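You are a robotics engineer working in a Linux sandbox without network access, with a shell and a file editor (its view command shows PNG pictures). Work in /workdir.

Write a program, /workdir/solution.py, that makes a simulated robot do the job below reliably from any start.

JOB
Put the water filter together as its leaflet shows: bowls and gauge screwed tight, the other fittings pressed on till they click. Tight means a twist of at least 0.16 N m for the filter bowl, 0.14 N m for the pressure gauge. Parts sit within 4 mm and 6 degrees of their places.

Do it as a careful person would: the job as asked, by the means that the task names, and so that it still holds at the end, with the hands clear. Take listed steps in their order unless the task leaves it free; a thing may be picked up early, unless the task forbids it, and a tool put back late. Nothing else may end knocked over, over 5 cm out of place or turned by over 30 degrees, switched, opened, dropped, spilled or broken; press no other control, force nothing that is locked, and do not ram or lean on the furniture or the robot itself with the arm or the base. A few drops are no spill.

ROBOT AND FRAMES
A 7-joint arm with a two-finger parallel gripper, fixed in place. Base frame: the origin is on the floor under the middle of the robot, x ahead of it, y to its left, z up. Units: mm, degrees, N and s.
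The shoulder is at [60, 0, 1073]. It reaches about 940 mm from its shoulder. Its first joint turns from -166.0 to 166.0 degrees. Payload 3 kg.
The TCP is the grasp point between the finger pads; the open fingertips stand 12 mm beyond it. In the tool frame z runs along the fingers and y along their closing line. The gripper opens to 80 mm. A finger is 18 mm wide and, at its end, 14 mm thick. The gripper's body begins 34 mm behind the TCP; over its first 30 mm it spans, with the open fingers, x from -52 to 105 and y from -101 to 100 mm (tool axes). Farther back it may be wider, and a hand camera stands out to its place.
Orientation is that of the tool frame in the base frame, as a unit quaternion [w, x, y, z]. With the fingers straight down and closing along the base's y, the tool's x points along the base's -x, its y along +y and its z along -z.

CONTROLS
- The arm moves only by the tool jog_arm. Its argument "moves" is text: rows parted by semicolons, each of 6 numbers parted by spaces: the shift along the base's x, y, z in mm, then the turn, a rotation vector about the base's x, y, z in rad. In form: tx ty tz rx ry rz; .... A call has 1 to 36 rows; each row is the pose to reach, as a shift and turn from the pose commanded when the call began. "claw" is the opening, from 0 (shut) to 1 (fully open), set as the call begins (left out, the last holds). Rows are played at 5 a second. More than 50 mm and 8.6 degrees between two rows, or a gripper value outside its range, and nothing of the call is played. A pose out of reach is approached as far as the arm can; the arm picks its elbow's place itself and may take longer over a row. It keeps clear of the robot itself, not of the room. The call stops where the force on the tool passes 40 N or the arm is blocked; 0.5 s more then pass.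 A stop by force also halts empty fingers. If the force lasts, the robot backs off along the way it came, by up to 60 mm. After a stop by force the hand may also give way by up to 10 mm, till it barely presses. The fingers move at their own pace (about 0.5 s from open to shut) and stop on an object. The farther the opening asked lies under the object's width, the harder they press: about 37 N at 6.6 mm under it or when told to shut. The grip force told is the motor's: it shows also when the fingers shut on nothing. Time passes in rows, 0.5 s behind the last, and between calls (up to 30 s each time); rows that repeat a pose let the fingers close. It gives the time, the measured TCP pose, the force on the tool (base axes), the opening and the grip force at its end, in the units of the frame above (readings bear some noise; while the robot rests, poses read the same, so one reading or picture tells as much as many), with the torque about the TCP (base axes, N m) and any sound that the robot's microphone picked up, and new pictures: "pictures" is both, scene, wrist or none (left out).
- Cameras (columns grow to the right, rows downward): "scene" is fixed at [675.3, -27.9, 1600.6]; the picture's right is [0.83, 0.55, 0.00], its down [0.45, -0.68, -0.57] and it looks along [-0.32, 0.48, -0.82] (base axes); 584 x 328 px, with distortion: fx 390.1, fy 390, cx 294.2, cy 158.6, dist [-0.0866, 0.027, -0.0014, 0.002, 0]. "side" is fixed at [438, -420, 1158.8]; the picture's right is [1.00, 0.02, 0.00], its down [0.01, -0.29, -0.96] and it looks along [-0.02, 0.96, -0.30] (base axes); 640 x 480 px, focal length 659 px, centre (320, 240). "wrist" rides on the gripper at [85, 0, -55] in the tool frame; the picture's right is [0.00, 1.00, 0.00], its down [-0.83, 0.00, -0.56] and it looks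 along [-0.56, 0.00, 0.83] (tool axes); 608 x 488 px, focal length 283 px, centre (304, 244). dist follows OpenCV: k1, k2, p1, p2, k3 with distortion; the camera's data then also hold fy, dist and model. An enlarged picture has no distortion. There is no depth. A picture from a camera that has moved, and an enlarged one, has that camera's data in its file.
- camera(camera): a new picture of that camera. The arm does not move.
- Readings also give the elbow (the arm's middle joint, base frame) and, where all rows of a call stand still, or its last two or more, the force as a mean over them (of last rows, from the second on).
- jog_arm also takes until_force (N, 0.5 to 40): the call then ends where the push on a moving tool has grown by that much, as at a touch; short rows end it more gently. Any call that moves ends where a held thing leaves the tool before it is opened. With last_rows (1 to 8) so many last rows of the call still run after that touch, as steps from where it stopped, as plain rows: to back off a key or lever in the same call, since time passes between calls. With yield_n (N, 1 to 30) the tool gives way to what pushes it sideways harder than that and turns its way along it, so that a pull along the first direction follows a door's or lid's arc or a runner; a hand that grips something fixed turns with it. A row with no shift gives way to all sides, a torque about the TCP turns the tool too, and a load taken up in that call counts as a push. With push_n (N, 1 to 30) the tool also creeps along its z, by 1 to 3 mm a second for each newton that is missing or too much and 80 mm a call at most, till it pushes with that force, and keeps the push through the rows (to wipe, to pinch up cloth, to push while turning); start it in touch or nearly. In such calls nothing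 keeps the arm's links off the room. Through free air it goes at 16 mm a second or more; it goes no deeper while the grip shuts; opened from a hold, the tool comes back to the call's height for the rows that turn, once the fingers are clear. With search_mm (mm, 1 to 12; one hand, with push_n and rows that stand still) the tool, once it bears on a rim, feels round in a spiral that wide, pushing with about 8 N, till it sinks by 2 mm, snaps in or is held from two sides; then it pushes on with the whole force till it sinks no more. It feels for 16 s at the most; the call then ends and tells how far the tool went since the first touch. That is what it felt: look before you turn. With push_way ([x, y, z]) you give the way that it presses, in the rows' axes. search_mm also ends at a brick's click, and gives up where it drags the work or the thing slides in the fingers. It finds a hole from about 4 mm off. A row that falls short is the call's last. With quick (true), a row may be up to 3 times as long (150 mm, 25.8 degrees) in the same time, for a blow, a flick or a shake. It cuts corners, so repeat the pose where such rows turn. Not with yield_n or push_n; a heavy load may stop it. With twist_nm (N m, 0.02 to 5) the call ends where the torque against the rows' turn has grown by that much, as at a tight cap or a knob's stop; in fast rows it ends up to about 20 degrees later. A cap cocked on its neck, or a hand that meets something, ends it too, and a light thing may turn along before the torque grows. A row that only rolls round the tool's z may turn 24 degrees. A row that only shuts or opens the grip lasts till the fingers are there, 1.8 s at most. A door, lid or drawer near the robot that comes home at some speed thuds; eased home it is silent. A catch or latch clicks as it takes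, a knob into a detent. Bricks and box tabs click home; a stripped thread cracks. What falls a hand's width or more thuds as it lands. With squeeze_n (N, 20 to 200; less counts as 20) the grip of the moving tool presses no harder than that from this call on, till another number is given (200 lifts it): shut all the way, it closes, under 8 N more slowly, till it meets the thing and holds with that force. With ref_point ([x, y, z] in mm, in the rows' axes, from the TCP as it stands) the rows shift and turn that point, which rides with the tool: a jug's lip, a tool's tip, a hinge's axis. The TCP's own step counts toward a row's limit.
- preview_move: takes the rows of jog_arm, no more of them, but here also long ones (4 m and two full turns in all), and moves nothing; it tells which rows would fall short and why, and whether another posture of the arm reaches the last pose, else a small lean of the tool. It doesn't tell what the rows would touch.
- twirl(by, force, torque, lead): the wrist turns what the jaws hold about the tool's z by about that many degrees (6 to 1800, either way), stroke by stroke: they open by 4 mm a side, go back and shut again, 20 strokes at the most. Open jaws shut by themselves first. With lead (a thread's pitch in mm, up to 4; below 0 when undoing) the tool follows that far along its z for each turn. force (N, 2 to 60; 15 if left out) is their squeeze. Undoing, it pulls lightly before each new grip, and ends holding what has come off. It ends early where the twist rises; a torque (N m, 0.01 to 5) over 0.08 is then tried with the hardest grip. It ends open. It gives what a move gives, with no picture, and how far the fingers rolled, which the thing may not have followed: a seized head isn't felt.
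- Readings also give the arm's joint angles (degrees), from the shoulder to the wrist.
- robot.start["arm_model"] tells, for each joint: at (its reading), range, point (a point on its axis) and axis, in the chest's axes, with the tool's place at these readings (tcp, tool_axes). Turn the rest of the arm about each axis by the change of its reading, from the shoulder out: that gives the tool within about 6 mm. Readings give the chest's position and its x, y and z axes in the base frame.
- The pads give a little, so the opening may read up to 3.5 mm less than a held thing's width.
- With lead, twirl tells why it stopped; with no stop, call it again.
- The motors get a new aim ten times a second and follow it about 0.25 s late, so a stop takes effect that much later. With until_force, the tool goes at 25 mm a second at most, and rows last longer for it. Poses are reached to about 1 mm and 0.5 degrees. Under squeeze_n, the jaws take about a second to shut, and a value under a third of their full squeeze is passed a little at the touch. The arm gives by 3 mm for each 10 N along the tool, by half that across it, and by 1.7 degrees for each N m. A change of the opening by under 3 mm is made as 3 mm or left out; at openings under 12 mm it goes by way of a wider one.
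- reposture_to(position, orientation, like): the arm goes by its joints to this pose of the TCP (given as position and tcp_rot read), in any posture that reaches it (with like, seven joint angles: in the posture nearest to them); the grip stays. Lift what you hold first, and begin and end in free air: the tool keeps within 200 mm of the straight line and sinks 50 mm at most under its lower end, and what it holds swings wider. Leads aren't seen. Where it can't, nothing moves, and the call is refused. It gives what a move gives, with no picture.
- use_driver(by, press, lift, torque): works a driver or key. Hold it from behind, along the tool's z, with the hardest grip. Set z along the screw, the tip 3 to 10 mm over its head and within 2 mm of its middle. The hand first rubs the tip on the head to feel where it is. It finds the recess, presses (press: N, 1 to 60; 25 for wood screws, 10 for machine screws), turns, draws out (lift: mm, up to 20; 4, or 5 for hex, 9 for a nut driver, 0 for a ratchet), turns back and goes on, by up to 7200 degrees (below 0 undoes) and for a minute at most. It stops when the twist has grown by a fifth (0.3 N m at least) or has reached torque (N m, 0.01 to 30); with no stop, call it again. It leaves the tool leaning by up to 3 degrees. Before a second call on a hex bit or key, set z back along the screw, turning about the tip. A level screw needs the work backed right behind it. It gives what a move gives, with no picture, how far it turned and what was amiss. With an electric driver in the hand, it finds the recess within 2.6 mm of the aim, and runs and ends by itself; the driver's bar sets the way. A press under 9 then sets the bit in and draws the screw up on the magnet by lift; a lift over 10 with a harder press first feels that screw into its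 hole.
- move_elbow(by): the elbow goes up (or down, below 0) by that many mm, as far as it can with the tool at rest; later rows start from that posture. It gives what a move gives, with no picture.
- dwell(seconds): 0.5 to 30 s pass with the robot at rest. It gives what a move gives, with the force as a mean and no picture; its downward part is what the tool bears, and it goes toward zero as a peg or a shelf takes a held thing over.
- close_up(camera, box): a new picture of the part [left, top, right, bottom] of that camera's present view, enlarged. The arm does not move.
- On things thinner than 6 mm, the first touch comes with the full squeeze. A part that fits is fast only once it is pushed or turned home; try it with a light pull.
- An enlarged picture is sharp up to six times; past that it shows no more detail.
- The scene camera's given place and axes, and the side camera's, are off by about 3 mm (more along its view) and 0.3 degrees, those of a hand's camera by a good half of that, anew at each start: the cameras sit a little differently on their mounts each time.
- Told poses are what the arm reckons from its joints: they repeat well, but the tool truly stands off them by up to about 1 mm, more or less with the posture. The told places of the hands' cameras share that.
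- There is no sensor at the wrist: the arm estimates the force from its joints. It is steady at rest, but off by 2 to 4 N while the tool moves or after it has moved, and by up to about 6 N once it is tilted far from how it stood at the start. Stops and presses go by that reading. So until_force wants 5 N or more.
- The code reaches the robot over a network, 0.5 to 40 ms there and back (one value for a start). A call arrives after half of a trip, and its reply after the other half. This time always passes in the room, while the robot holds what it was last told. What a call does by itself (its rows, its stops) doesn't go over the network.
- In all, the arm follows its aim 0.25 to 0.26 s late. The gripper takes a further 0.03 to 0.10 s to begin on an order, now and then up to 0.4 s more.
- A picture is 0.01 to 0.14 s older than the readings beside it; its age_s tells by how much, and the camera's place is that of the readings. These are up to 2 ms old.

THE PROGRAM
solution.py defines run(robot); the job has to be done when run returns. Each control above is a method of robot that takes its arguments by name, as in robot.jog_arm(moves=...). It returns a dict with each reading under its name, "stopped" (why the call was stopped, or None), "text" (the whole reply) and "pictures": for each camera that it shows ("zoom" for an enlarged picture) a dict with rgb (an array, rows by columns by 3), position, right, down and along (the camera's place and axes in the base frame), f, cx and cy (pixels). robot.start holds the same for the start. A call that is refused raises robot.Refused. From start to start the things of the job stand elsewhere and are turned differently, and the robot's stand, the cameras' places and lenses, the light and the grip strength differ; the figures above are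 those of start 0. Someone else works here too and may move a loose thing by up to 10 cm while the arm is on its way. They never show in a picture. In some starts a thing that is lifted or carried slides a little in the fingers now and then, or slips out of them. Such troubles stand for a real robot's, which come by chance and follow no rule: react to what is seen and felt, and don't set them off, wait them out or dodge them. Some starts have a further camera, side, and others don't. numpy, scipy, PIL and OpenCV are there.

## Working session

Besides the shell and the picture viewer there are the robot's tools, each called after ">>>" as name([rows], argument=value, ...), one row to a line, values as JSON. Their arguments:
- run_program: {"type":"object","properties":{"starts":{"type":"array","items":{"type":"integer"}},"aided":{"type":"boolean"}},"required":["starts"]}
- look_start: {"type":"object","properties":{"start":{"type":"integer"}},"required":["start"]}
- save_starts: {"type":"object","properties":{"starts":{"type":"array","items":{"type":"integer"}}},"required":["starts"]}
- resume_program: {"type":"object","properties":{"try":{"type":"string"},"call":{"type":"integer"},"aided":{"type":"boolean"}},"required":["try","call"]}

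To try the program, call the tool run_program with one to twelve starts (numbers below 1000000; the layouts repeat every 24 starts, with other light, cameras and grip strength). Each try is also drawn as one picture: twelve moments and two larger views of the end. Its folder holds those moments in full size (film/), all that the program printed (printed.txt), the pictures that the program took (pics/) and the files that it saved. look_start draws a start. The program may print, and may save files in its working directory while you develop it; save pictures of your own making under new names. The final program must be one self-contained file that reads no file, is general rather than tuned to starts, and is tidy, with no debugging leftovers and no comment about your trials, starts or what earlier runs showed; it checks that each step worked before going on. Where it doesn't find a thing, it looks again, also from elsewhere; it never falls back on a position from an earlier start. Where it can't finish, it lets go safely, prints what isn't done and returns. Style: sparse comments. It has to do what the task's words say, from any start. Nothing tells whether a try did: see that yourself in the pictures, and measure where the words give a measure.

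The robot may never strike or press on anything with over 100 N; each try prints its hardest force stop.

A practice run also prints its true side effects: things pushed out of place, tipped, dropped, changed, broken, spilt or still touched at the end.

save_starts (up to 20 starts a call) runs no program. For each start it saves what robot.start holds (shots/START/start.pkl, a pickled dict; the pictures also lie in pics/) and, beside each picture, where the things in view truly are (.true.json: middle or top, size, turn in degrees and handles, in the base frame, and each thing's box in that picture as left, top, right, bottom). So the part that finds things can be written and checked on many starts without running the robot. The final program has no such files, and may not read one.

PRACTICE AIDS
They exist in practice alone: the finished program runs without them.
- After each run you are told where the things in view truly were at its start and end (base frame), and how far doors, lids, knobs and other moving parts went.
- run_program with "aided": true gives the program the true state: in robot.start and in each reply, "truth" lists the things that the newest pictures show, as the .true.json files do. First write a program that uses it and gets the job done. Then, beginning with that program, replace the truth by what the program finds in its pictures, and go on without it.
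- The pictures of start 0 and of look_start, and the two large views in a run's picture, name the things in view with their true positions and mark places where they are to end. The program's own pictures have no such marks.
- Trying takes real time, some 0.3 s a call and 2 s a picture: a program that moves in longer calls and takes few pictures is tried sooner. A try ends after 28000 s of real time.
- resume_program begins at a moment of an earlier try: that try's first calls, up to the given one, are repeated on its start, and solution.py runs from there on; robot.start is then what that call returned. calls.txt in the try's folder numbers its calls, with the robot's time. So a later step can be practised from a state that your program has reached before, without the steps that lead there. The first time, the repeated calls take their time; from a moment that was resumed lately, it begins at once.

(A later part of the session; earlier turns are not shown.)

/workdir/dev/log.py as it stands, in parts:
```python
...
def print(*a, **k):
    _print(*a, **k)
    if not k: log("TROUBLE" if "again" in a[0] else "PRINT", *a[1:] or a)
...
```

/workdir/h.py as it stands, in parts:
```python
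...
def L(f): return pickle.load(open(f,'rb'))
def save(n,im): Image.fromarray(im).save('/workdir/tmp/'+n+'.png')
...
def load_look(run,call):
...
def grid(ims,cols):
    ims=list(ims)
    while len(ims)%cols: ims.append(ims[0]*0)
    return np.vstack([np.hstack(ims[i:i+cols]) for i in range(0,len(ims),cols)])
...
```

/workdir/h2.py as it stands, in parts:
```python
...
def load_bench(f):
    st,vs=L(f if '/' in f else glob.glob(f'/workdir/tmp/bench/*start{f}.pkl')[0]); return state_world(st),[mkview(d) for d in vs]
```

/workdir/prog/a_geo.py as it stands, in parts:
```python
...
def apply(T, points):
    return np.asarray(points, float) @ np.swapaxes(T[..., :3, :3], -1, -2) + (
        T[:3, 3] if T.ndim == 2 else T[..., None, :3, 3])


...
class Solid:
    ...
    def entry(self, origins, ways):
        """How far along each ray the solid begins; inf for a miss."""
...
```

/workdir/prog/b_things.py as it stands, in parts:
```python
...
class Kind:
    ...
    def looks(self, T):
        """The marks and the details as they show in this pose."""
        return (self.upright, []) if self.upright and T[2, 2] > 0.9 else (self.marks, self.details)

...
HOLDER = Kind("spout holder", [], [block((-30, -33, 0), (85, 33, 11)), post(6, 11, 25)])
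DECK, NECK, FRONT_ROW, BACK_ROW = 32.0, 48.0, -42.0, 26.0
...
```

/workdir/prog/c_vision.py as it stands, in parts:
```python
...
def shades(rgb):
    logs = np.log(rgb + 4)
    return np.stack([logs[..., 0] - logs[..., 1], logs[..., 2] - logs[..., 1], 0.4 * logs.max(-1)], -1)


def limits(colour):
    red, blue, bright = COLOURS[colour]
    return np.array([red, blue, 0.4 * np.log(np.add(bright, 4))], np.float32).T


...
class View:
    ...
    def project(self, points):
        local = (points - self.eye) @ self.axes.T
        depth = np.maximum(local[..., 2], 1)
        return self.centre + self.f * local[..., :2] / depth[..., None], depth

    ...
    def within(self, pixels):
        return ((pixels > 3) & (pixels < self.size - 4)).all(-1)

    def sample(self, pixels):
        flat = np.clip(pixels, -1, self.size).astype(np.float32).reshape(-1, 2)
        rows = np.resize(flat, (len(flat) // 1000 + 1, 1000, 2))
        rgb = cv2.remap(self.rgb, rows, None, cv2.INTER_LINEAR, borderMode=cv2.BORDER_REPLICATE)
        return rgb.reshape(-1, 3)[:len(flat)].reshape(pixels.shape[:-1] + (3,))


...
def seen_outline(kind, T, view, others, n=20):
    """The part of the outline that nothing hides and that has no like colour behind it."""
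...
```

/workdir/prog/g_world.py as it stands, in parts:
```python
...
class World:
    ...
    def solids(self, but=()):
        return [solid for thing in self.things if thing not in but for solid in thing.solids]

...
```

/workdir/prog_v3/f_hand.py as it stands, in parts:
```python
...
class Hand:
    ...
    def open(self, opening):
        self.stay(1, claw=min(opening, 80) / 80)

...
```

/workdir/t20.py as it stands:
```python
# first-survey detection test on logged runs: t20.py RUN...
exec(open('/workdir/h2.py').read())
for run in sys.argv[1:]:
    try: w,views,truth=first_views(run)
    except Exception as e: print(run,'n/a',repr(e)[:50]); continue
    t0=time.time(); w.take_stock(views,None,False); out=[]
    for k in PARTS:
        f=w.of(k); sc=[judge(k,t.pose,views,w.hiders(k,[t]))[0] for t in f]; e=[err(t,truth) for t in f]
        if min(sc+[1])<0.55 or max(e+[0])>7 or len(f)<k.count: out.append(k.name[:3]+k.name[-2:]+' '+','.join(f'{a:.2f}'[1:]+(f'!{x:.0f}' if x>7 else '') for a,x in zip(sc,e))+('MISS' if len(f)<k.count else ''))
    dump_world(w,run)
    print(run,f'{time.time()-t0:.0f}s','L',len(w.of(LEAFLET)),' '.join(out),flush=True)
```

>>> run_program(starts=[211,227,239,218,208,222,234,209], aided=true)

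```text
start 211: the program ran to its end; ended at 35 s after 28 calls; force stops 0; side effects: none; picture: runs/042_start211/film.png
truly, at the start (base frame, mm): filter base middle [389.0, 608.0, 770.0], turned -45.0 degrees; cartridge seal middle [140.0, 706.0, 736.0], turned 44.0 degrees; sediment cartridge middle [397.0, 790.0, 777.0], turned 20.0 degrees; cartridge seal middle [166.0, 758.0, 736.0], turned 76.0 degrees; carbon cartridge middle [240.0, 769.0, 777.0], turned -61.0 degrees; cartridge seal middle [167.0, 648.0, 736.0], turned 159.0 degrees; ceramic cartridge middle [52.0, 669.0, 777.0], turned -58.0 degrees; filter bowl middle [594.0, 520.0, 758.0], turned -37.0 degrees; filter bowl middle [510.0, 670.0, 758.0], turned 104.0 degrees; filter bowl middle [478.0, 399.0, 796.0], turned 23.0 degrees; inlet elbow middle [325.0, 467.0, 740.0], turned 163.0 degrees; pressure gauge middle [286.0, 515.0, 744.0], turned 49.0 degrees; drain cap middle [223.0, 447.0, 740.0], turned 179.0 degrees; tap knob middle [251.0, 562.0, 742.0], turned 117.0 degrees; filter spout middle [388.0, 311.0, 815.0], turned -36.0 degrees
truly, at the end (base frame, mm): filter base middle [389.0, 608.0, 770.0], turned -45.0 degrees; cartridge seal middle [140.0, 706.0, 736.0], turned 44.0 degrees; sediment cartridge middle [397.0, 790.0, 777.0], turned 20.0 degrees; cartridge seal middle [166.0, 758.0, 736.0], turned 76.0 degrees; carbon cartridge middle [240.0, 769.0, 777.0], turned -61.0 degrees; cartridge seal middle [167.0, 648.0, 736.0], turned 159.0 degrees; ceramic cartridge middle [52.0, 669.0, 777.0], turned -58.0 degrees; filter bowl middle [594.0, 520.0, 758.0], turned -37.0 degrees; filter bowl middle [510.0, 670.0, 758.0], turned 104.0 degrees; filter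 bowl middle [478.0, 399.0, 796.0], turned 23.0 degrees; inlet elbow middle [325.0, 467.0, 740.0], turned 163.0 degrees; pressure gauge middle [286.0, 515.0, 744.0], turned 49.0 degrees; drain cap middle [223.0, 447.0, 740.0], turned 179.0 degrees; tap knob middle [251.0, 562.0, 742.0], turned 117.0 degrees; filter spout middle [388.0, 311.0, 815.0], turned -36.0 degrees; spout holder middle [385.0, 313.0, 743.0], turned -36.0 degrees

start 227: the program ran to its end; ended at 39 s after 27 calls; force stops 0; side effects: none; picture: runs/042_start227/film.png
truly, at the start (base frame, mm): filter base middle [460.0, 537.0, 770.0], turned -45.0 degrees; cartridge seal middle [225.0, 540.0, 736.0], turned -36.0 degrees; sediment cartridge middle [305.0, 634.0, 777.0], turned -77.0 degrees; cartridge seal middle [276.0, 496.0, 736.0], turned 0.0 degrees; carbon cartridge middle [363.0, 791.0, 777.0], turned 83.0 degrees; cartridge seal middle [226.0, 647.0, 736.0], turned -133.0 degrees; ceramic cartridge middle [413.0, 421.0, 777.0], turned 38.0 degrees; filter bowl middle [629.0, 554.0, 758.0], turned 114.0 degrees; filter bowl middle [651.0, 403.0, 758.0], turned 40.0 degrees; filter bowl middle [545.0, 325.0, 758.0], turned 151.0 degrees; inlet elbow middle [420.0, 725.0, 740.0], turned -141.0 degrees; pressure gauge middle [289.0, 382.0, 744.0], turned -107.0 degrees; drain cap middle [382.0, 362.0, 740.0], turned -3.0 degrees; tap knob middle [549.0, 641.0, 742.0], turned -132.0 degrees; filter spout middle [426.0, 253.0, 815.0], turned -45.0 degrees; jar lid middle [137.0, 718.0, 738.0], turned 45.0 degrees
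truly, at the end (base frame, mm): filter base middle [460.0, 537.0, 770.0], turned -45.0 degrees; cartridge seal middle [225.0, 540.0, 736.0], turned -36.0 degrees; sediment cartridge middle [305.0, 634.0, 777.0], turned -77.0 degrees; cartridge seal middle [276.0, 496.0, 736.0], turned 0.0 degrees; carbon cartridge middle [363.0, 791.0, 777.0], turned 83.0 degrees; cartridge seal middle [226.0, 647.0, 736.0], turned -133.0 degrees; ceramic cartridge middle [413.0, 421.0, 777.0], turned 38.0 degrees; filter bowl middle [629.0, 554.0, 758.0], turned 114.0 degrees; filter bowl middle [651.0, 403.0, 758.0], turned 40.0 degrees; filter bowl middle [545.0, 325.0, 758.0], turned 151.0 degrees; inlet elbow middle [420.0, 725.0, 740.0], turned -141.0 degrees; pressure gauge middle [289.0, 382.0, 744.0], turned -107.0 degrees; drain cap middle [382.0, 362.0, 740.0], turned -3.0 degrees; tap knob middle [549.0, 641.0, 742.0], turned -132.0 degrees; filter spout middle [426.0, 253.0, 815.0], turned -45.0 degrees; spout holder middle [423.0, 255.0, 743.0], turned -45.0 degrees

start 239: the program ran to its end; ended at 33 s after 28 calls; force stops 0; side effects: none; picture: runs/042_start239/film.png
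truly, at the start (base frame, mm): filter base middle [443.0, 650.0, 770.0], turned -68.0 degrees; cartridge seal middle [290.0, 481.0, 736.0], turned -48.0 degrees; sediment cartridge middle [127.0, 734.0, 777.0], turned -53.0 degrees; cartridge seal middle [212.0, 752.0, 736.0], turned 41.0 degrees; carbon cartridge middle [317.0, 827.0, 777.0], turned -157.0 degrees; cartridge seal middle [227.0, 535.0, 736.0], turned 124.0 degrees; ceramic cartridge middle [76.0, 694.0, 777.0], turned -168.0 degrees; filter bowl middle [660.0, 523.0, 758.0], turned 68.0 degrees; filter bowl middle [416.0, 443.0, 758.0], turned -4.0 degrees; filter bowl middle [566.0, 428.0, 758.0], turned 112.0 degrees; inlet elbow middle [160.0, 678.0, 740.0], turned 4.0 degrees; pressure gauge middle [300.0, 565.0, 744.0], turned -99.0 degrees; drain cap middle [117.0, 559.0, 740.0], turned -30.0 degrees; tap knob middle [162.0, 526.0, 742.0], turned 27.0 degrees; filter spout middle [396.0, 297.0, 815.0], turned -43.0 degrees; jar lid middle [67.0, 789.0, 738.0], turned 45.0 degrees
truly, at the end (base frame, mm): filter base middle [443.0, 650.0, 770.0], turned -68.0 degrees; cartridge seal middle [290.0, 481.0, 736.0], turned -48.0 degrees; sediment cartridge middle [127.0, 734.0, 777.0], turned -53.0 degrees; cartridge seal middle [212.0, 752.0, 736.0], turned 41.0 degrees; carbon cartridge middle [317.0, 827.0, 777.0], turned -157.0 degrees; cartridge seal middle [227.0, 535.0, 736.0], turned 124.0 degrees; ceramic cartridge middle [76.0, 694.0, 777.0], turned -168.0 degrees; filter bowl middle [660.0, 523.0, 758.0], turned 68.0 degrees; filter bowl middle [416.0, 443.0, 758.0], turned -4.0 degrees; filter bowl middle [566.0, 428.0, 758.0], turned 112.0 degrees; inlet elbow middle [160.0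, 678.0, 740.0], turned 4.0 degrees; pressure gauge middle [300.0, 565.0, 744.0], turned -99.0 degrees; drain cap middle [117.0, 559.0, 740.0], turned -30.0 degrees; tap knob middle [162.0, 526.0, 742.0], turned 27.0 degrees; filter spout middle [396.0, 297.0, 815.0], turned -43.0 degrees; spout holder middle [393.0, 299.0, 743.0], turned -43.0 degrees

start 218: the program ran to its end; ended at 32 s after 27 calls; force stops 0; side effects: none; picture: runs/042_start218/film.png
truly, at the start (base frame, mm): filter base middle [548.0, -383.0, 770.0], turned 59.0 degrees; cartridge seal middle [605.0, -26.0, 736.0], turned -141.0 degrees; sediment cartridge middle [658.0, -196.0, 777.0], turned -176.0 degrees; cartridge seal middle [767.0, -277.0, 736.0], turned 43.0 degrees; carbon cartridge middle [612.0, -112.0, 777.0], turned 124.0 degrees; cartridge seal middle [699.0, -250.0, 736.0], turned 41.0 degrees; ceramic cartridge middle [699.0, -76.0, 777.0], turned -168.0 degrees; filter bowl middle [455.0, -600.0, 758.0], turned 73.0 degrees; filter bowl middle [319.0, -480.0, 758.0], turned 27.0 degrees; filter bowl middle [385.0, -363.0, 758.0], turned -98.0 degrees; inlet elbow middle [785.0, -169.0, 740.0], turned -26.0 degrees; pressure gauge middle [525.0, -33.0, 744.0], turned -124.0 degrees; drain cap middle [346.0, -137.0, 740.0], turned 37.0 degrees; tap knob middle [444.0, -164.0, 742.0], turned 158.0 degrees; filter spout middle [275.0, -312.0, 815.0], turned -135.0 degrees; spout holder middle [278.0, -309.0, 743.0], turned -135.0 degrees
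truly, at the end (base frame, mm): filter base middle [548.0, -383.0, 770.0], turned 59.0 degrees; cartridge seal middle [605.0, -26.0, 736.0], turned -141.0 degrees; sediment cartridge middle [658.0, -196.0, 777.0], turned -176.0 degrees; cartridge seal middle [767.0, -277.0, 736.0], turned 43.0 degrees; carbon cartridge middle [612.0, -112.0, 777.0], turned 124.0 degrees; cartridge seal middle [699.0, -250.0, 736.0], turned 41.0 degrees; ceramic cartridge middle [699.0, -76.0, 777.0], turned -168.0 degrees; filter bowl middle [455.0, -600.0, 758.0], turned 73.0 degrees; filter bowl middle [319.0, -480.0, 758.0], turned 27.0 degrees; filter bowl middle [385.0, -363.0, 758.0], turned -98.0 degrees; inlet elbow middle [785.0, -169.0, 740.0], turned -26.0 degrees; pressure gauge middle [525.0, -33.0, 744.0], turned -124.0 degrees; drain cap middle [346.0, -137.0, 740.0], turned 37.0 degrees; tap knob middle [444.0, -164.0, 742.0], turned 158.0 degrees; filter spout middle [275.0, -312.0, 815.0], turned -135.0 degrees; jar lid middle [718.0, 4.0, 738.0], turned -45.0 degrees

start 208: the program ran to its end; ended at 34 s after 27 calls; force stops 0; side effects: none; picture: runs/042_start208/film.png
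truly, at the start (base frame, mm): filter base middle [424.0, 573.0, 770.0], turned -45.0 degrees; cartridge seal middle [337.0, 817.0, 736.0], turned -101.0 degrees; sediment cartridge middle [177.0, 685.0, 777.0], turned -98.0 degrees; cartridge seal middle [227.0, 429.0, 736.0], turned -46.0 degrees; carbon cartridge middle [296.0, 695.0, 777.0], turned -61.0 degrees; cartridge seal middle [520.0, 662.0, 736.0], turned 39.0 degrees; ceramic cartridge middle [153.0, 508.0, 777.0], turned -87.0 degrees; filter bowl middle [451.0, 385.0, 758.0], turned -48.0 degrees; filter bowl middle [315.0, 488.0, 758.0], turned -53.0 degrees; filter bowl middle [638.0, 526.0, 758.0], turned 99.0 degrees; inlet elbow middle [158.0, 595.0, 740.0], turned 25.0 degrees; pressure gauge middle [115.0, 642.0, 744.0], turned 170.0 degrees; drain cap middle [354.0, 383.0, 740.0], turned 139.0 degrees; tap knob middle [287.0, 345.0, 742.0], turned -32.0 degrees; filter spout middle [412.0, 275.0, 815.0], turned -51.0 degrees; spout holder middle [410.0, 278.0, 743.0], turned -51.0 degrees
truly, at the end (base frame, mm): filter base middle [424.0, 573.0, 770.0], turned -45.0 degrees; cartridge seal middle [337.0, 817.0, 736.0], turned -101.0 degrees; sediment cartridge middle [177.0, 685.0, 777.0], turned -98.0 degrees; cartridge seal middle [227.0, 429.0, 736.0], turned -46.0 degrees; carbon cartridge middle [296.0, 695.0, 777.0], turned -61.0 degrees; cartridge seal middle [520.0, 662.0, 736.0], turned 39.0 degrees; ceramic cartridge middle [153.0, 508.0, 777.0], turned -87.0 degrees; filter bowl middle [451.0, 385.0, 758.0], turned -48.0 degrees; filter bowl middle [315.0, 488.0, 758.0], turned -53.0 degrees; filter bowl middle [638.0, 526.0, 758.0], turned 99.0 degrees; inlet elbow middle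 [158.0, 595.0, 740.0], turned 25.0 degrees; pressure gauge middle [115.0, 642.0, 744.0], turned 170.0 degrees; drain cap middle [354.0, 383.0, 740.0], turned 139.0 degrees; tap knob middle [287.0, 345.0, 742.0], turned -32.0 degrees; filter spout middle [412.0, 275.0, 815.0], turned -51.0 degrees; jar lid middle [102.0, 754.0, 738.0], turned 45.0 degrees

start 222: the program ran to its end; ended at 35 s after 27 calls; force stops 0; side effects: none; picture: runs/042_start222/film.png
truly, at the start (base frame, mm): filter base middle [495.0, 361.0, 770.0], turned -45.0 degrees; cartridge seal middle [349.0, 154.0, 736.0], turned 124.0 degrees; sediment cartridge middle [534.0, 475.0, 777.0], turned -158.0 degrees; cartridge seal middle [431.0, 674.0, 736.0], turned -121.0 degrees; carbon cartridge middle [464.0, 559.0, 777.0], turned -64.0 degrees; cartridge seal middle [286.0, 278.0, 736.0], turned 14.0 degrees; ceramic cartridge middle [299.0, 346.0, 777.0], turned -132.0 degrees; filter bowl middle [679.0, 242.0, 758.0], turned 148.0 degrees; filter bowl middle [392.0, 288.0, 758.0], turned 123.0 degrees; filter bowl middle [644.0, 105.0, 758.0], turned 89.0 degrees; inlet elbow middle [189.0, 416.0, 740.0], turned -66.0 degrees; pressure gauge middle [385.0, 549.0, 744.0], turned 92.0 degrees; drain cap middle [568.0, 202.0, 740.0], turned -176.0 degrees; tap knob middle [366.0, 479.0, 742.0], turned 134.0 degrees; filter spout middle [485.0, 113.0, 815.0], turned -46.0 degrees; jar lid middle [236.0, 605.0, 738.0], turned 45.0 degrees
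truly, at the end (base frame, mm): filter base middle [495.0, 361.0, 770.0], turned -45.0 degrees; cartridge seal middle [349.0, 154.0, 736.0], turned 124.0 degrees; sediment cartridge middle [534.0, 475.0, 777.0], turned -158.0 degrees; cartridge seal middle [431.0, 674.0, 736.0], turned -121.0 degrees; carbon cartridge middle [464.0, 559.0, 777.0], turned -64.0 degrees; cartridge seal middle [286.0, 278.0, 736.0], turned 14.0 degrees; ceramic cartridge middle [299.0, 346.0, 777.0], turned -132.0 degrees; filter bowl middle [679.0, 242.0, 758.0], turned 148.0 degrees; filter bowl middle [392.0, 288.0, 758.0], turned 123.0 degrees; filter bowl middle [644.0, 105.0, 758.0], turned 89.0 degrees; inlet elbow middle [189.0, 416.0, 740.0], turned -66.0 degrees; pressure gauge middle [385.0, 549.0, 744.0], turned 92.0 degrees; drain cap middle [568.0, 202.0, 740.0], turned -176.0 degrees; tap knob middle [366.0, 479.0, 742.0], turned 134.0 degrees; filter spout middle [485.0, 113.0, 815.0], turned -46.0 degrees; jar lid middle [300.0, 669.0, 738.0], turned 45.0 degrees

start 234: the program ran to its end; ended at 33 s after 27 calls; force stops 0; side effects: none; picture: runs/042_start234/film.png
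truly, at the start (base frame, mm): filter base middle [495.0, 502.0, 770.0], turned -45.0 degrees; cartridge seal middle [557.0, 609.0, 736.0], turned -170.0 degrees; sediment cartridge middle [319.0, 459.0, 777.0], turned -3.0 degrees; cartridge seal middle [366.0, 685.0, 736.0], turned 32.0 degrees; carbon cartridge middle [669.0, 504.0, 777.0], turned 167.0 degrees; cartridge seal middle [301.0, 653.0, 736.0], turned 93.0 degrees; ceramic cartridge middle [258.0, 499.0, 777.0], turned -56.0 degrees; filter bowl middle [743.0, 415.0, 758.0], turned -12.0 degrees; filter bowl middle [651.0, 357.0, 758.0], turned -46.0 degrees; filter bowl middle [579.0, 283.0, 758.0], turned -40.0 degrees; inlet elbow middle [220.0, 557.0, 740.0], turned 54.0 degrees; pressure gauge middle [373.0, 411.0, 744.0], turned 38.0 degrees; drain cap middle [273.0, 698.0, 740.0], turned 25.0 degrees; tap knob middle [243.0, 425.0, 742.0], turned 140.0 degrees; filter spout middle [487.0, 234.0, 815.0], turned -27.0 degrees; jar lid middle [173.0, 683.0, 738.0], turned 45.0 degrees
truly, at the end (base frame, mm): filter base middle [495.0, 502.0, 770.0], turned -45.0 degrees; cartridge seal middle [557.0, 609.0, 736.0], turned -170.0 degrees; sediment cartridge middle [319.0, 459.0, 777.0], turned -3.0 degrees; cartridge seal middle [366.0, 685.0, 736.0], turned 32.0 degrees; carbon cartridge middle [669.0, 504.0, 777.0], turned 167.0 degrees; cartridge seal middle [301.0, 653.0, 736.0], turned 93.0 degrees; ceramic cartridge middle [258.0, 499.0, 777.0], turned -56.0 degrees; filter bowl middle [743.0, 415.0, 758.0], turned -12.0 degrees; filter bowl middle [651.0, 357.0, 758.0], turned -46.0 degrees; filter bowl middle [579.0, 283.0, 758.0], turned -40.0 degrees; inlet elbow middle [220.0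, 557.0, 740.0], turned 54.0 degrees; pressure gauge middle [373.0, 411.0, 744.0], turned 38.0 degrees; drain cap middle [273.0, 698.0, 740.0], turned 25.0 degrees; tap knob middle [243.0, 425.0, 742.0], turned 140.0 degrees; filter spout middle [487.0, 234.0, 815.0], turned -27.0 degrees; spout holder middle [484.0, 236.0, 743.0], turned -27.0 degrees

start 209: the program ran to its end; ended at 35 s after 27 calls; force stops 0; side effects: none; picture: runs/042_start209/film.png
truly, at the start (base frame, mm): filter base middle [460.0, 467.0, 770.0], turned -45.0 degrees; cartridge seal middle [521.0, 608.0, 736.0], turned -120.0 degrees; sediment cartridge middle [347.0, 354.0, 777.0], turned 174.0 degrees; cartridge seal middle [622.0, 503.0, 736.0], turned 32.0 degrees; carbon cartridge middle [253.0, 572.0, 777.0], turned 149.0 degrees; cartridge seal middle [368.0, 601.0, 736.0], turned 138.0 degrees; ceramic cartridge middle [310.0, 623.0, 777.0], turned 61.0 degrees; filter bowl middle [719.0, 396.0, 758.0], turned 123.0 degrees; filter bowl middle [600.0, 357.0, 758.0], turned 44.0 degrees; filter bowl middle [555.0, 220.0, 758.0], turned -71.0 degrees; inlet elbow middle [418.0, 708.0, 740.0], turned 101.0 degrees; pressure gauge middle [270.0, 481.0, 744.0], turned 76.0 degrees; drain cap middle [422.0, 335.0, 740.0], turned -178.0 degrees; tap knob middle [323.0, 423.0, 742.0], turned -22.0 degrees; filter spout middle [426.0, 210.0, 815.0], turned -33.0 degrees; jar lid middle [137.0, 648.0, 738.0], turned 45.0 degrees
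truly, at the end (base frame, mm): filter base middle [460.0, 467.0, 770.0], turned -45.0 degrees; cartridge seal middle [521.0, 608.0, 736.0], turned -120.0 degrees; sediment cartridge middle [347.0, 354.0, 777.0], turned 174.0 degrees; cartridge seal middle [622.0, 503.0, 736.0], turned 32.0 degrees; carbon cartridge middle [253.0, 572.0, 777.0], turned 149.0 degrees; cartridge seal middle [368.0, 601.0, 736.0], turned 138.0 degrees; ceramic cartridge middle [310.0, 623.0, 777.0], turned 61.0 degrees; filter bowl middle [719.0, 396.0, 758.0], turned 123.0 degrees; filter bowl middle [600.0, 357.0, 758.0], turned 44.0 degrees; filter bowl middle [555.0, 220.0, 758.0], turned -71.0 degrees; inlet elbow middle [418.0, 708.0, 740.0], turned 101.0 degrees; pressure gauge middle [270.0, 481.0, 744.0], turned 76.0 degrees; drain cap middle [422.0, 335.0, 740.0], turned -178.0 degrees; tap knob middle [323.0, 423.0, 742.0], turned -22.0 degrees; filter spout middle [426.0, 210.0, 815.0], turned -33.0 degrees; jar lid middle [137.0, 648.0, 738.0], turned 45.0 degrees
```

```bash
cd /workdir && export OMP_NUM_THREADS=1; ls runs | awk -F_ '{print $1}' | uniq -c | tr '\n' ' '; cat bench.py bench_make.py; python3 - <<'E'
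exec(open('/workdir/h2.py').read())
v,w,h,d=load_look('042_start211',looks('042_start211')[0]); print(d['truth'][:3]); print(looks('042_start211'))
E
(python3 t20.py 042_start211 042_start227 042_start239 042_start218 & python3 t20.py 042_start208 042_start222 042_start234 042_start209; wait)
```

```text
      1 003       1 004       1 005       1 006       2 007       3 008       1 009      12 010       1 011       1 012       1 013       1 014       1 015       1 016       1 017      11 018       1 019       1 020       3 021      10 022       1 023       1 024       1 025       1 026       1 027       5 028       1 029       6 030       1 031       1 032       1 033       1 034       6 035       1 036       7 037       1 038       3 039       8 042 # bench.py KINDS(comma) [python code]: true/false scores over cached first surveys
exec(open('/workdir/h2.py').read())
from multiprocessing import Pool
if len(sys.argv)>2: exec(sys.argv[2])
def one(a):
    f,name=a; k=globals()[name]; w,views=load_bench(f); around=w.around(w.base.pose[:2,3],520); true=w.of(k)
    later=w.of(*PARTS[PARTS.index(k):],HOLDER); t0=time.time()
    w2=World(arm); w2.things=[t for t in w.things if t not in later]; w2.search(k,views,around); found=w2.of(k); dt=time.time()-t0
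    miss=sum(not any(norm(t.middle-x.middle)<8 and (k.reversible and abs(t.pose[:3,2]@x.pose[:3,2])>.9 or t.pose[:3,2]@x.pose[:3,2]>.9) for x in found) for t in true)
    ts=min(judge(k,t.pose,views,w.solids([x for x in later if x.kind is not k or x is t]))[0] for t in true)
    sure=k.sure; k.sure=0; oth=w.solids(w.of(HOLDER)*(k is SPOUT)); fs=detect(k,2,views,oth,around); k.sure=sure
    return os.path.basename(f)[9:-4],miss,ts,max([judge(k,x.pose,views,oth)[0] for x in fs]+[0]),dt
if __name__=='__main__':
    fs=sorted(glob.glob('tmp/bench/*.pkl'))
    for name in sys.argv[1].split(','):
        with Pool(2) as p: r=p.map(one,[(f,name) for f in fs],1)
        print(name,f'{np.mean([x[4] for x in r]):.1f}s miss',[x[0] for x in r if x[1]],'| true',' '.join(f'{x[0]}:{x[2]:.2f}' for x in sorted(r,key=lambda x:x[2])[:4]),f'med {np.median([x[2] for x in r]):.2f} | false',' '.join(f'{x[0]}:{x[3]:.2f}' for x in sorted(r,key=lambda x:-x[3])[:4]),f'med {np.median([x[3] for x in r]):.2f}',flush=True)
# caches first surveys with true-fitted worlds: tmp/bench/RUN.pkl
exec(open('/workdir/h2.py').read())
os.makedirs('tmp/bench',exist_ok=True)
for run in sys.argv[1:]:
    w,views,truth=first_views(run); middle=w.base.pose[:2,3]
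    w.search(LEAFLET, views, w.around(middle + 450 * unit(middle - arm.shoulder[:2]), 700, np.inf))
    for k in LIDS: w.search(k,views,w.around(middle,520))
    seen=[]
    for k in PARTS:
        for t in truth:
            if k.name in t['name'] and 'holder' not in t['name'] and not any(a is k and norm(np.subtract(t['centre'],c))<15 for a,c in seen):
                seen.append((k,t['centre'])); c=np.array(CENTRE.get(k.name,k.middle),float); starts=[]
                for r in k.rests:
                    if abs(angle(r[:3,2],Z)-t['tilt'])<30:
                        for h in range(0,1 if k.is_round and abs(r[2,2])>.9 else 360,10):
                            T=turn(Z,h)@r; p=apply(T,c); starts.append(shift(t['centre'][0]-p[0],t['centre'][1]-p[1],TABLE)@T)
                oth=w.hiders(k); starts.sort(key=lambda T:-judge(k,T,views,oth)[0])
                T,s=best_fit(k,starts[:3],views,oth,5); w.things.append(Thing(k,T))
                if k is SPOUT: w.things.append(Thing(HOLDER,T@inv(SPOUT.rests[0])))
    w.ground=cv2.convexHull(np.float32([t.pose[:2,3] if t.kind is LEAFLET else t.middle[:2] for t in w.things]))
    st=dict(things=[(0 if t is w.base else ALL.index(t.kind),t.pose,None,0,0) for t in w.things],done=[],ground=w.ground)
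    vs=[{**{k:x for k,x in v.__dict__.items() if k not in('fingers','u8')},'rgb':np.float16(v.rgb)} for v in views]
    pickle.dump((st,vs),open(f'tmp/bench/{run}.pkl','wb'))
    print(run,len(w.of(*PARTS)),[f'{t.kind.name} {err(t,truth):.0f}' for t in w.of(*PARTS) if err(t,truth)>8],flush=True)
[{'name': 'filter base', 'centre': [389.0, 608.0, 770.0], 'size': [254.0, 134.0, 80.0], 'yaw': -45.0, 'tilt': 0, 'foot_top_z': [730.0, 810.0]}, {'name': 'cartridge seal', 'centre': [140.0, 706.0, 736.0], 'size': [31.0, 29.0, 12.0], 'yaw': 44.0, 'tilt': 0, 'foot_top_z': [730.0, 742.0]}, {'name': 'sediment cartridge', 'centre': [397.0, 790.0, 777.0], 'size': [39.0, 39.0, 95.0], 'yaw': 20.0, 'tilt': 0, 'foot_top_z': [730.0, 825.0]}]
[7, 10, 13, 16, 19, 22, 25, 28]
042_start211 98s L 1 
042_start208 99s L 1 filwl .82,.65,.51
042_start222 98s L 2 
042_start227 103s L 1 carge MISS
042_start239 98s L 1 carge MISS
042_start234 102s L 2 filwl .56,.51MISS inlow .75!56
042_start218 103s L 1 prege .51!99
042_start209 105s L 1 carge MISS filwl .80,.65MISS
```

```bash
cd /workdir && export OMP_NUM_THREADS=1; (python3 bench_make.py 042_start211 042_start227 042_start239 042_start218 039_start103 039_start99 & python3 bench_make.py 042_start208 042_start222 042_start234 042_start209 039_start100; wait); ls tmp/bench | wc -l
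cat > t23.py <<'E'
# colour samples just inside the outline, per kind/colour, over the bench
exec(open('/workdir/h2.py').read())
S={}
for f in sorted(glob.glob('tmp/bench/*.pkl')):
    w,views=load_bench(f); n=os.path.basename(f)[9:-4]
    for t in w.things:
        if t.kind is HOLDER: continue
        for v in views:
            P,O,Ln,C=seen_outline(t.kind,t.pose,v,w.solids([t])+v.fingers)
            if not len(P): continue
            sl=np.maximum(1.2,1.6*v.project(P)[1]/v.f)[:,None]
            i,o=(v.sample(v.project(P+s*sl*O)[0]) for s in (-1,1))
            for c in set(C):
                m=C==c; S.setdefault((t.kind.name,str(c)),[]).append((n,i[m],o[m],Ln[m]))
pickle.dump(S,open('tmp/samples.pkl','wb')); print(list(S))
E
python3 t23.py
```

```text
042_start211 14 []
042_start208 14 []
042_start222 14 []
042_start227 14 []
042_start234 14 []
042_start239 14 []
042_start209 14 []
042_start218 14 []
039_start100 14 []
039_start103 14 []
039_start99 14 []
45
[('filter base', 'blue'), ('filter base', 'orange'), ('filter base', 'white'), ('filter base', 'red'), ('filter base', 'green'), ('filter base', 'black'), ('leaflet', 'white'), ('jar lid', 'red'), ('jar lid', 'yellow'), ('ceramic cartridge', 'orange'), ('sediment cartridge', 'white'), ('carbon cartridge', 'black'), ('filter bowl', 'blue'), ('filter bowl', 'clear'), ('filter bowl', 'bluish'), ('seal', 'red'), ('tap knob', 'green'), ('drain cap', 'red'), ('inlet elbow', 'blue'), ('pressure gauge', 'black'), ('pressure gauge', 'white'), ('spout', 'steel'), ('spout', 'mirror')]
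```

```bash
cd /workdir && export OMP_NUM_THREADS=1; cat > t24.py <<'E'
exec(open('/workdir/h2.py').read())
S=L('tmp/samples.pkl'); ims=[]
def plot(key,ax,rng,size=380):
    im=np.full((size,size,3),255,np.uint8)
    def co(rgb): s=shades(rgb); s[:,2]/=0.4; return s
    def px(s): return np.stack([(s[:,ax[0]]-rng[0][0])/np.ptp(rng[0])*size,size-(s[:,ax[1]]-rng[1][0])/np.ptp(rng[1])*size],1).astype(int)
    for k,(col) in ((2,(200,170,120)),(1,None)):
        for e in S[key]:
            sun=e[0] in ('103','211','227','239','218','208','222','234','209')
            p=px(co(e[k][::2])); p=p[((p>=0)&(p<size)).all(1)]; im[p[:,1],p[:,0]]=col or ((255,0,0) if sun else (0,0,255))
    b=limits(key[1]).copy(); b[:,2]/=0.4; q=px(b); cv2.rectangle(im,tuple(int(x) for x in q[0]),tuple(int(x) for x in q[1]),(0,160,0),1)
    cv2.putText(im,f'{key[0][:8]} {key[1]} {rng}',(2,12),0,0.38,(0,0,0),1); im[:,0]=0; im[0]=0
    return im
def hists(a):
    name,c=a.split(':'); key=[k for k in S if name in k[0] and k[1]==c][0]
    s=shades(np.concatenate([e[1] for e in S[key]])); m=np.round(np.median(s,0),1).tolist()
    r0,r1=(round(m[0]-.6,1),round(m[0]+.6,1)),(round(m[1]-.6,1),round(m[1]+.6,1))
    return [plot(key,(0,1),(r0,r1)),plot(key,(2,1),((2.5,6),r1))]
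for a in sys.argv[1:]: ims+=hists(a)
save('a',grid(ims,4))
E
rm -f tmp/a.png; python3 t24.py carbon:black gauge:black gauge:white sedi:white ceram:orange bowl:blue bowl:clear spout:steel
```

```text
(no output)
```

View /workdir/tmp/a.png

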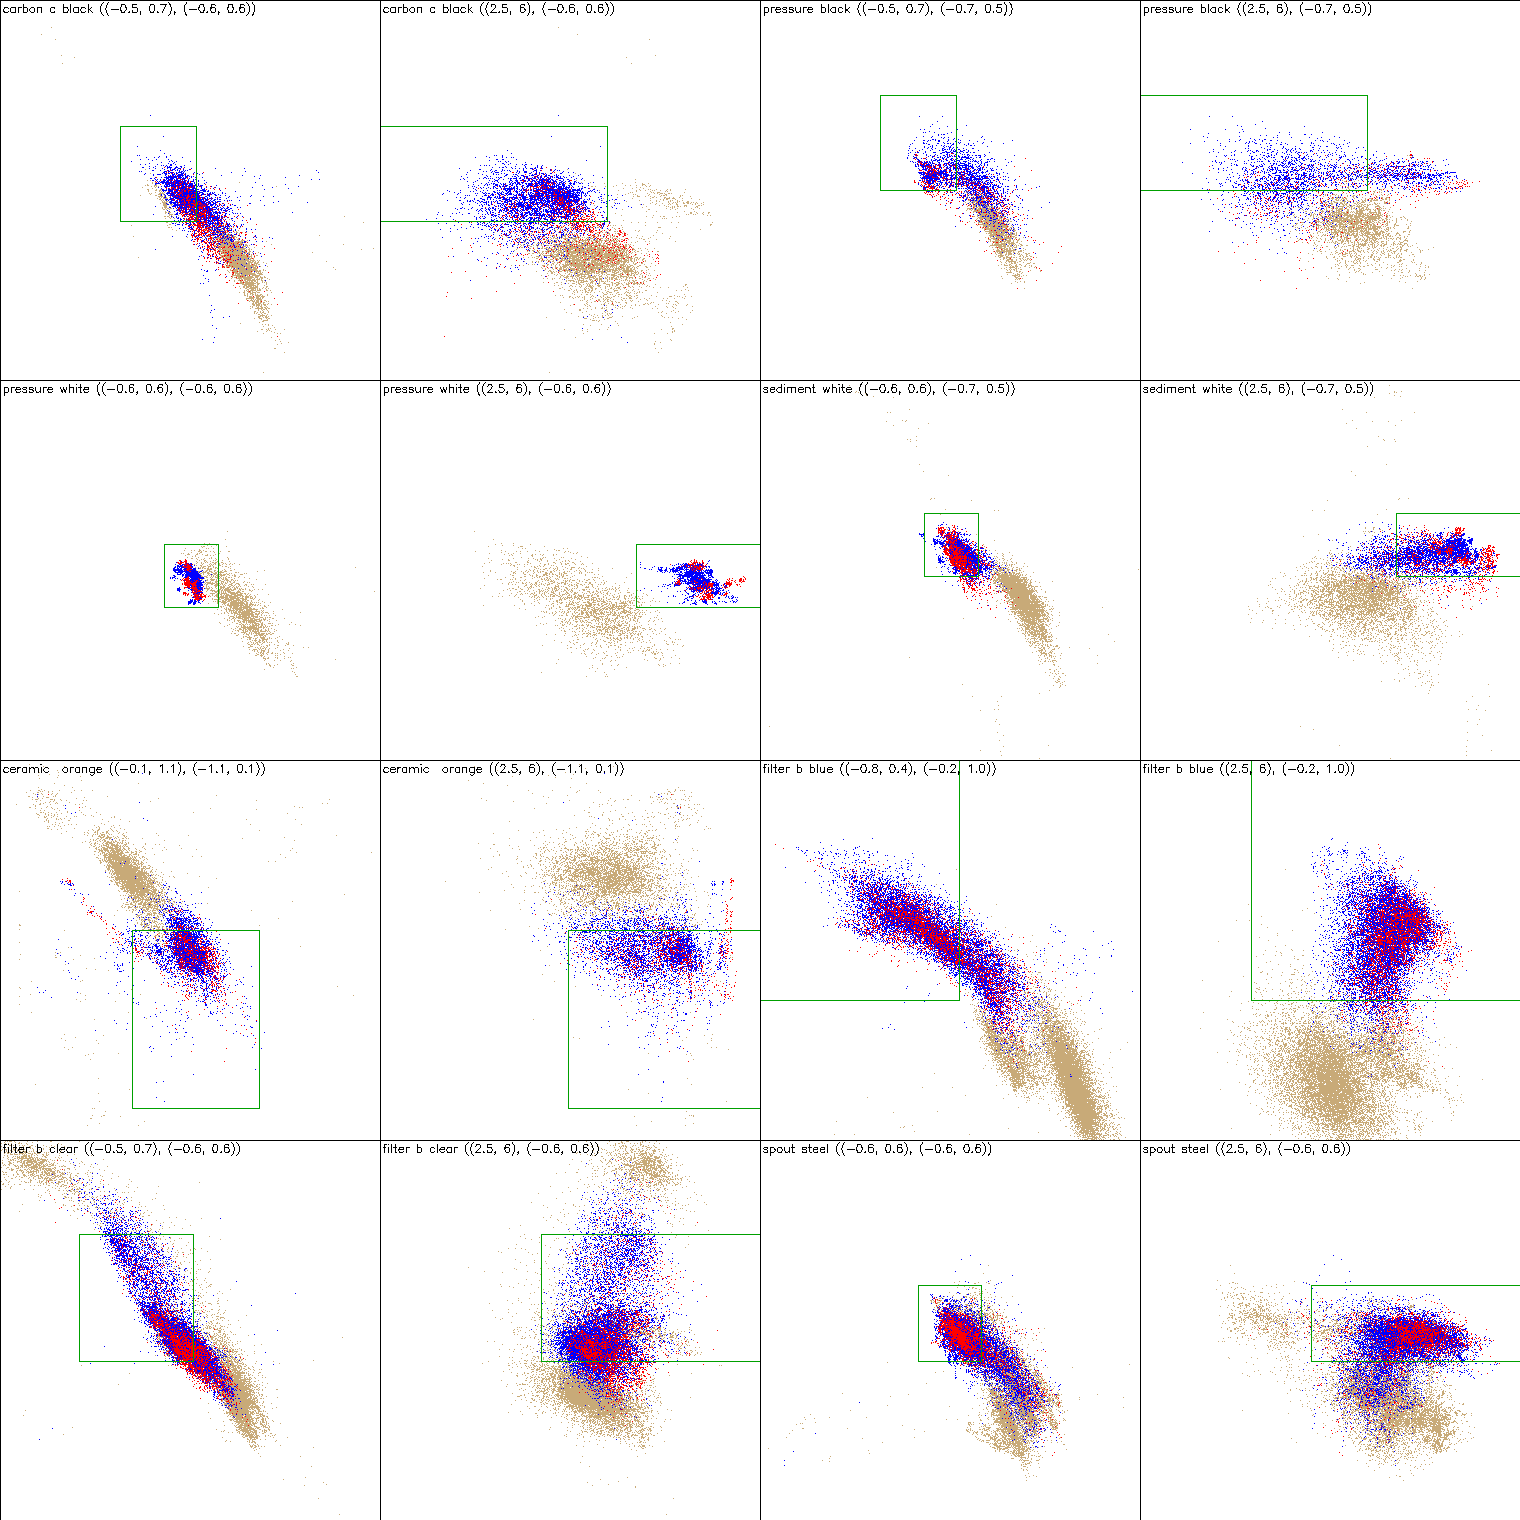

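```bash
cd /workdir && export OMP_NUM_THREADS=1; cat > t25.py <<'E'
exec(open('/workdir/h2.py').read())
if os.environ.get('CODE'): exec(os.environ['CODE'])
ims=[]
for a in sys.argv[2:]:
    n,k=a.split(':'); w,views=load_bench(n); v=views[int(k)]
    im=np.ascontiguousarray(np.uint8(np.clip(v.rgb,0,255))[20:400,50:570]); cv2.putText(im,a,(3,14),0,0.5,(255,255,0),2); ims.append(im)
save('a',grid(ims,int(sys.argv[1])))
E
rm -f tmp/a.png; python3 t25.py 3 211:0 227:0 239:0 218:0 208:0 222:0 234:0 209:0 103:0
```

```text
(no output)
```

View /workdir/tmp/a.png

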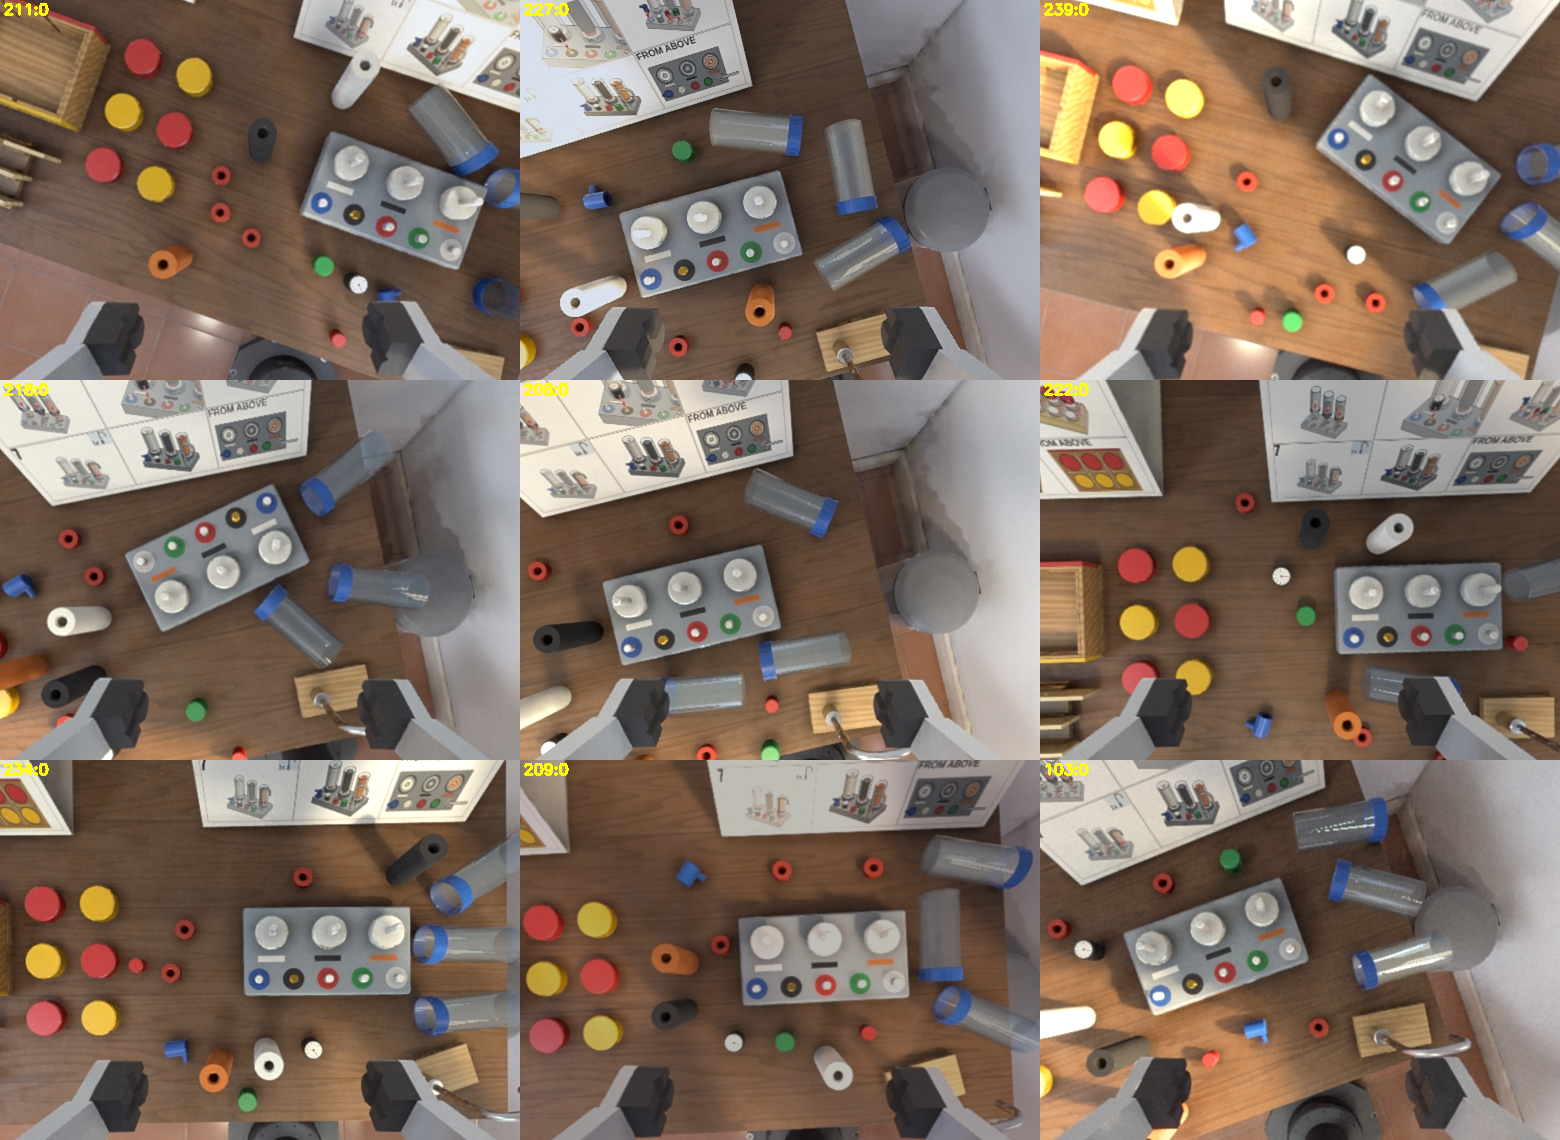

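```bash
cd /workdir && export OMP_NUM_THREADS=1; cat > t26.py <<'E'
exec(open('/workdir/h2.py').read())
np.set_printoptions(precision=2)
def sh(c): s=shades(np.float32(c)); return np.array([s[0],s[1],np.max(c)/100])
R=[]
for f in sorted(glob.glob('tmp/bench/*.pkl')):
    w,views=load_bench(f); n=os.path.basename(f)[9:-4]; B=w.base.pose
    def col(spots):
        P=apply(B,spots); o=[]
        for v in views:
            px=v.project(P)[0]; ok=v.within(px)
            for s in w.solids()+v.fingers: ok&=s.entry(v.eye,P-v.eye)>0.995
            o.append(v.sample(px)[ok])
        return np.median(np.concatenate(o),0)
    deck=col([(x,y,DECK) for x in (-120,-80,-42,-26,26,42,80,120) for y in (-20,-5,10,40,60)])
    wood=col([(150*np.cos(a),100*np.sin(a),0) for a in np.arange(60)*np.pi/30])
    d,t=sh(deck),sh(wood); R.append(np.r_[d,t,t[:2]-d[:2],t[2]/d[2]])
    if int(n)>=99: print(n,R[-1])
R=np.array(R); print(np.median(R,0)); print(R[:34].std(0)); print(R[:34].min(0)); print(R[:34].max(0))
E
python3 t26.py
```

```text
100 [-0.03  0.03  1.33  0.26 -0.21  0.78  0.29 -0.25  0.58]
103 [-0.04  0.03  1.34  0.27 -0.25  0.79  0.3  -0.28  0.59]
99 [-0.04  0.03  1.3   0.27 -0.23  0.83  0.31 -0.26  0.63]
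208 [-0.04  0.02  1.35  0.27 -0.23  0.78  0.32 -0.25  0.58]
209 [ 0.04 -0.03  1.49  0.3  -0.22  0.74  0.26 -0.19  0.5 ]
211 [-0.03  0.04  1.3   0.26 -0.24  0.75  0.29 -0.28  0.58]
218 [-0.04  0.03  1.32  0.24 -0.23  0.76  0.29 -0.26  0.58]
222 [-0.04  0.04  1.28  0.23 -0.22  0.71  0.27 -0.26  0.55]
227 [-0.03  0.05  1.24  0.23 -0.21  0.69  0.27 -0.26  0.56]
234 [-0.04  0.03  1.31  0.26 -0.25  0.81  0.3  -0.27  0.62]
239 [-0.04  0.03  1.36  0.26 -0.26  0.82  0.3  -0.29  0.6 ]
[-0.03  0.03  1.33  0.25 -0.23  0.78  0.29 -0.26  0.59]
[0.01 0.02 0.03 0.02 0.03 0.05 0.02 0.02 0.04]
[-0.06 -0.05  1.27  0.21 -0.35  0.67  0.24 -0.31  0.5 ]
[ 0.03  0.04  1.38  0.29 -0.18  0.86  0.31 -0.21  0.65]
```

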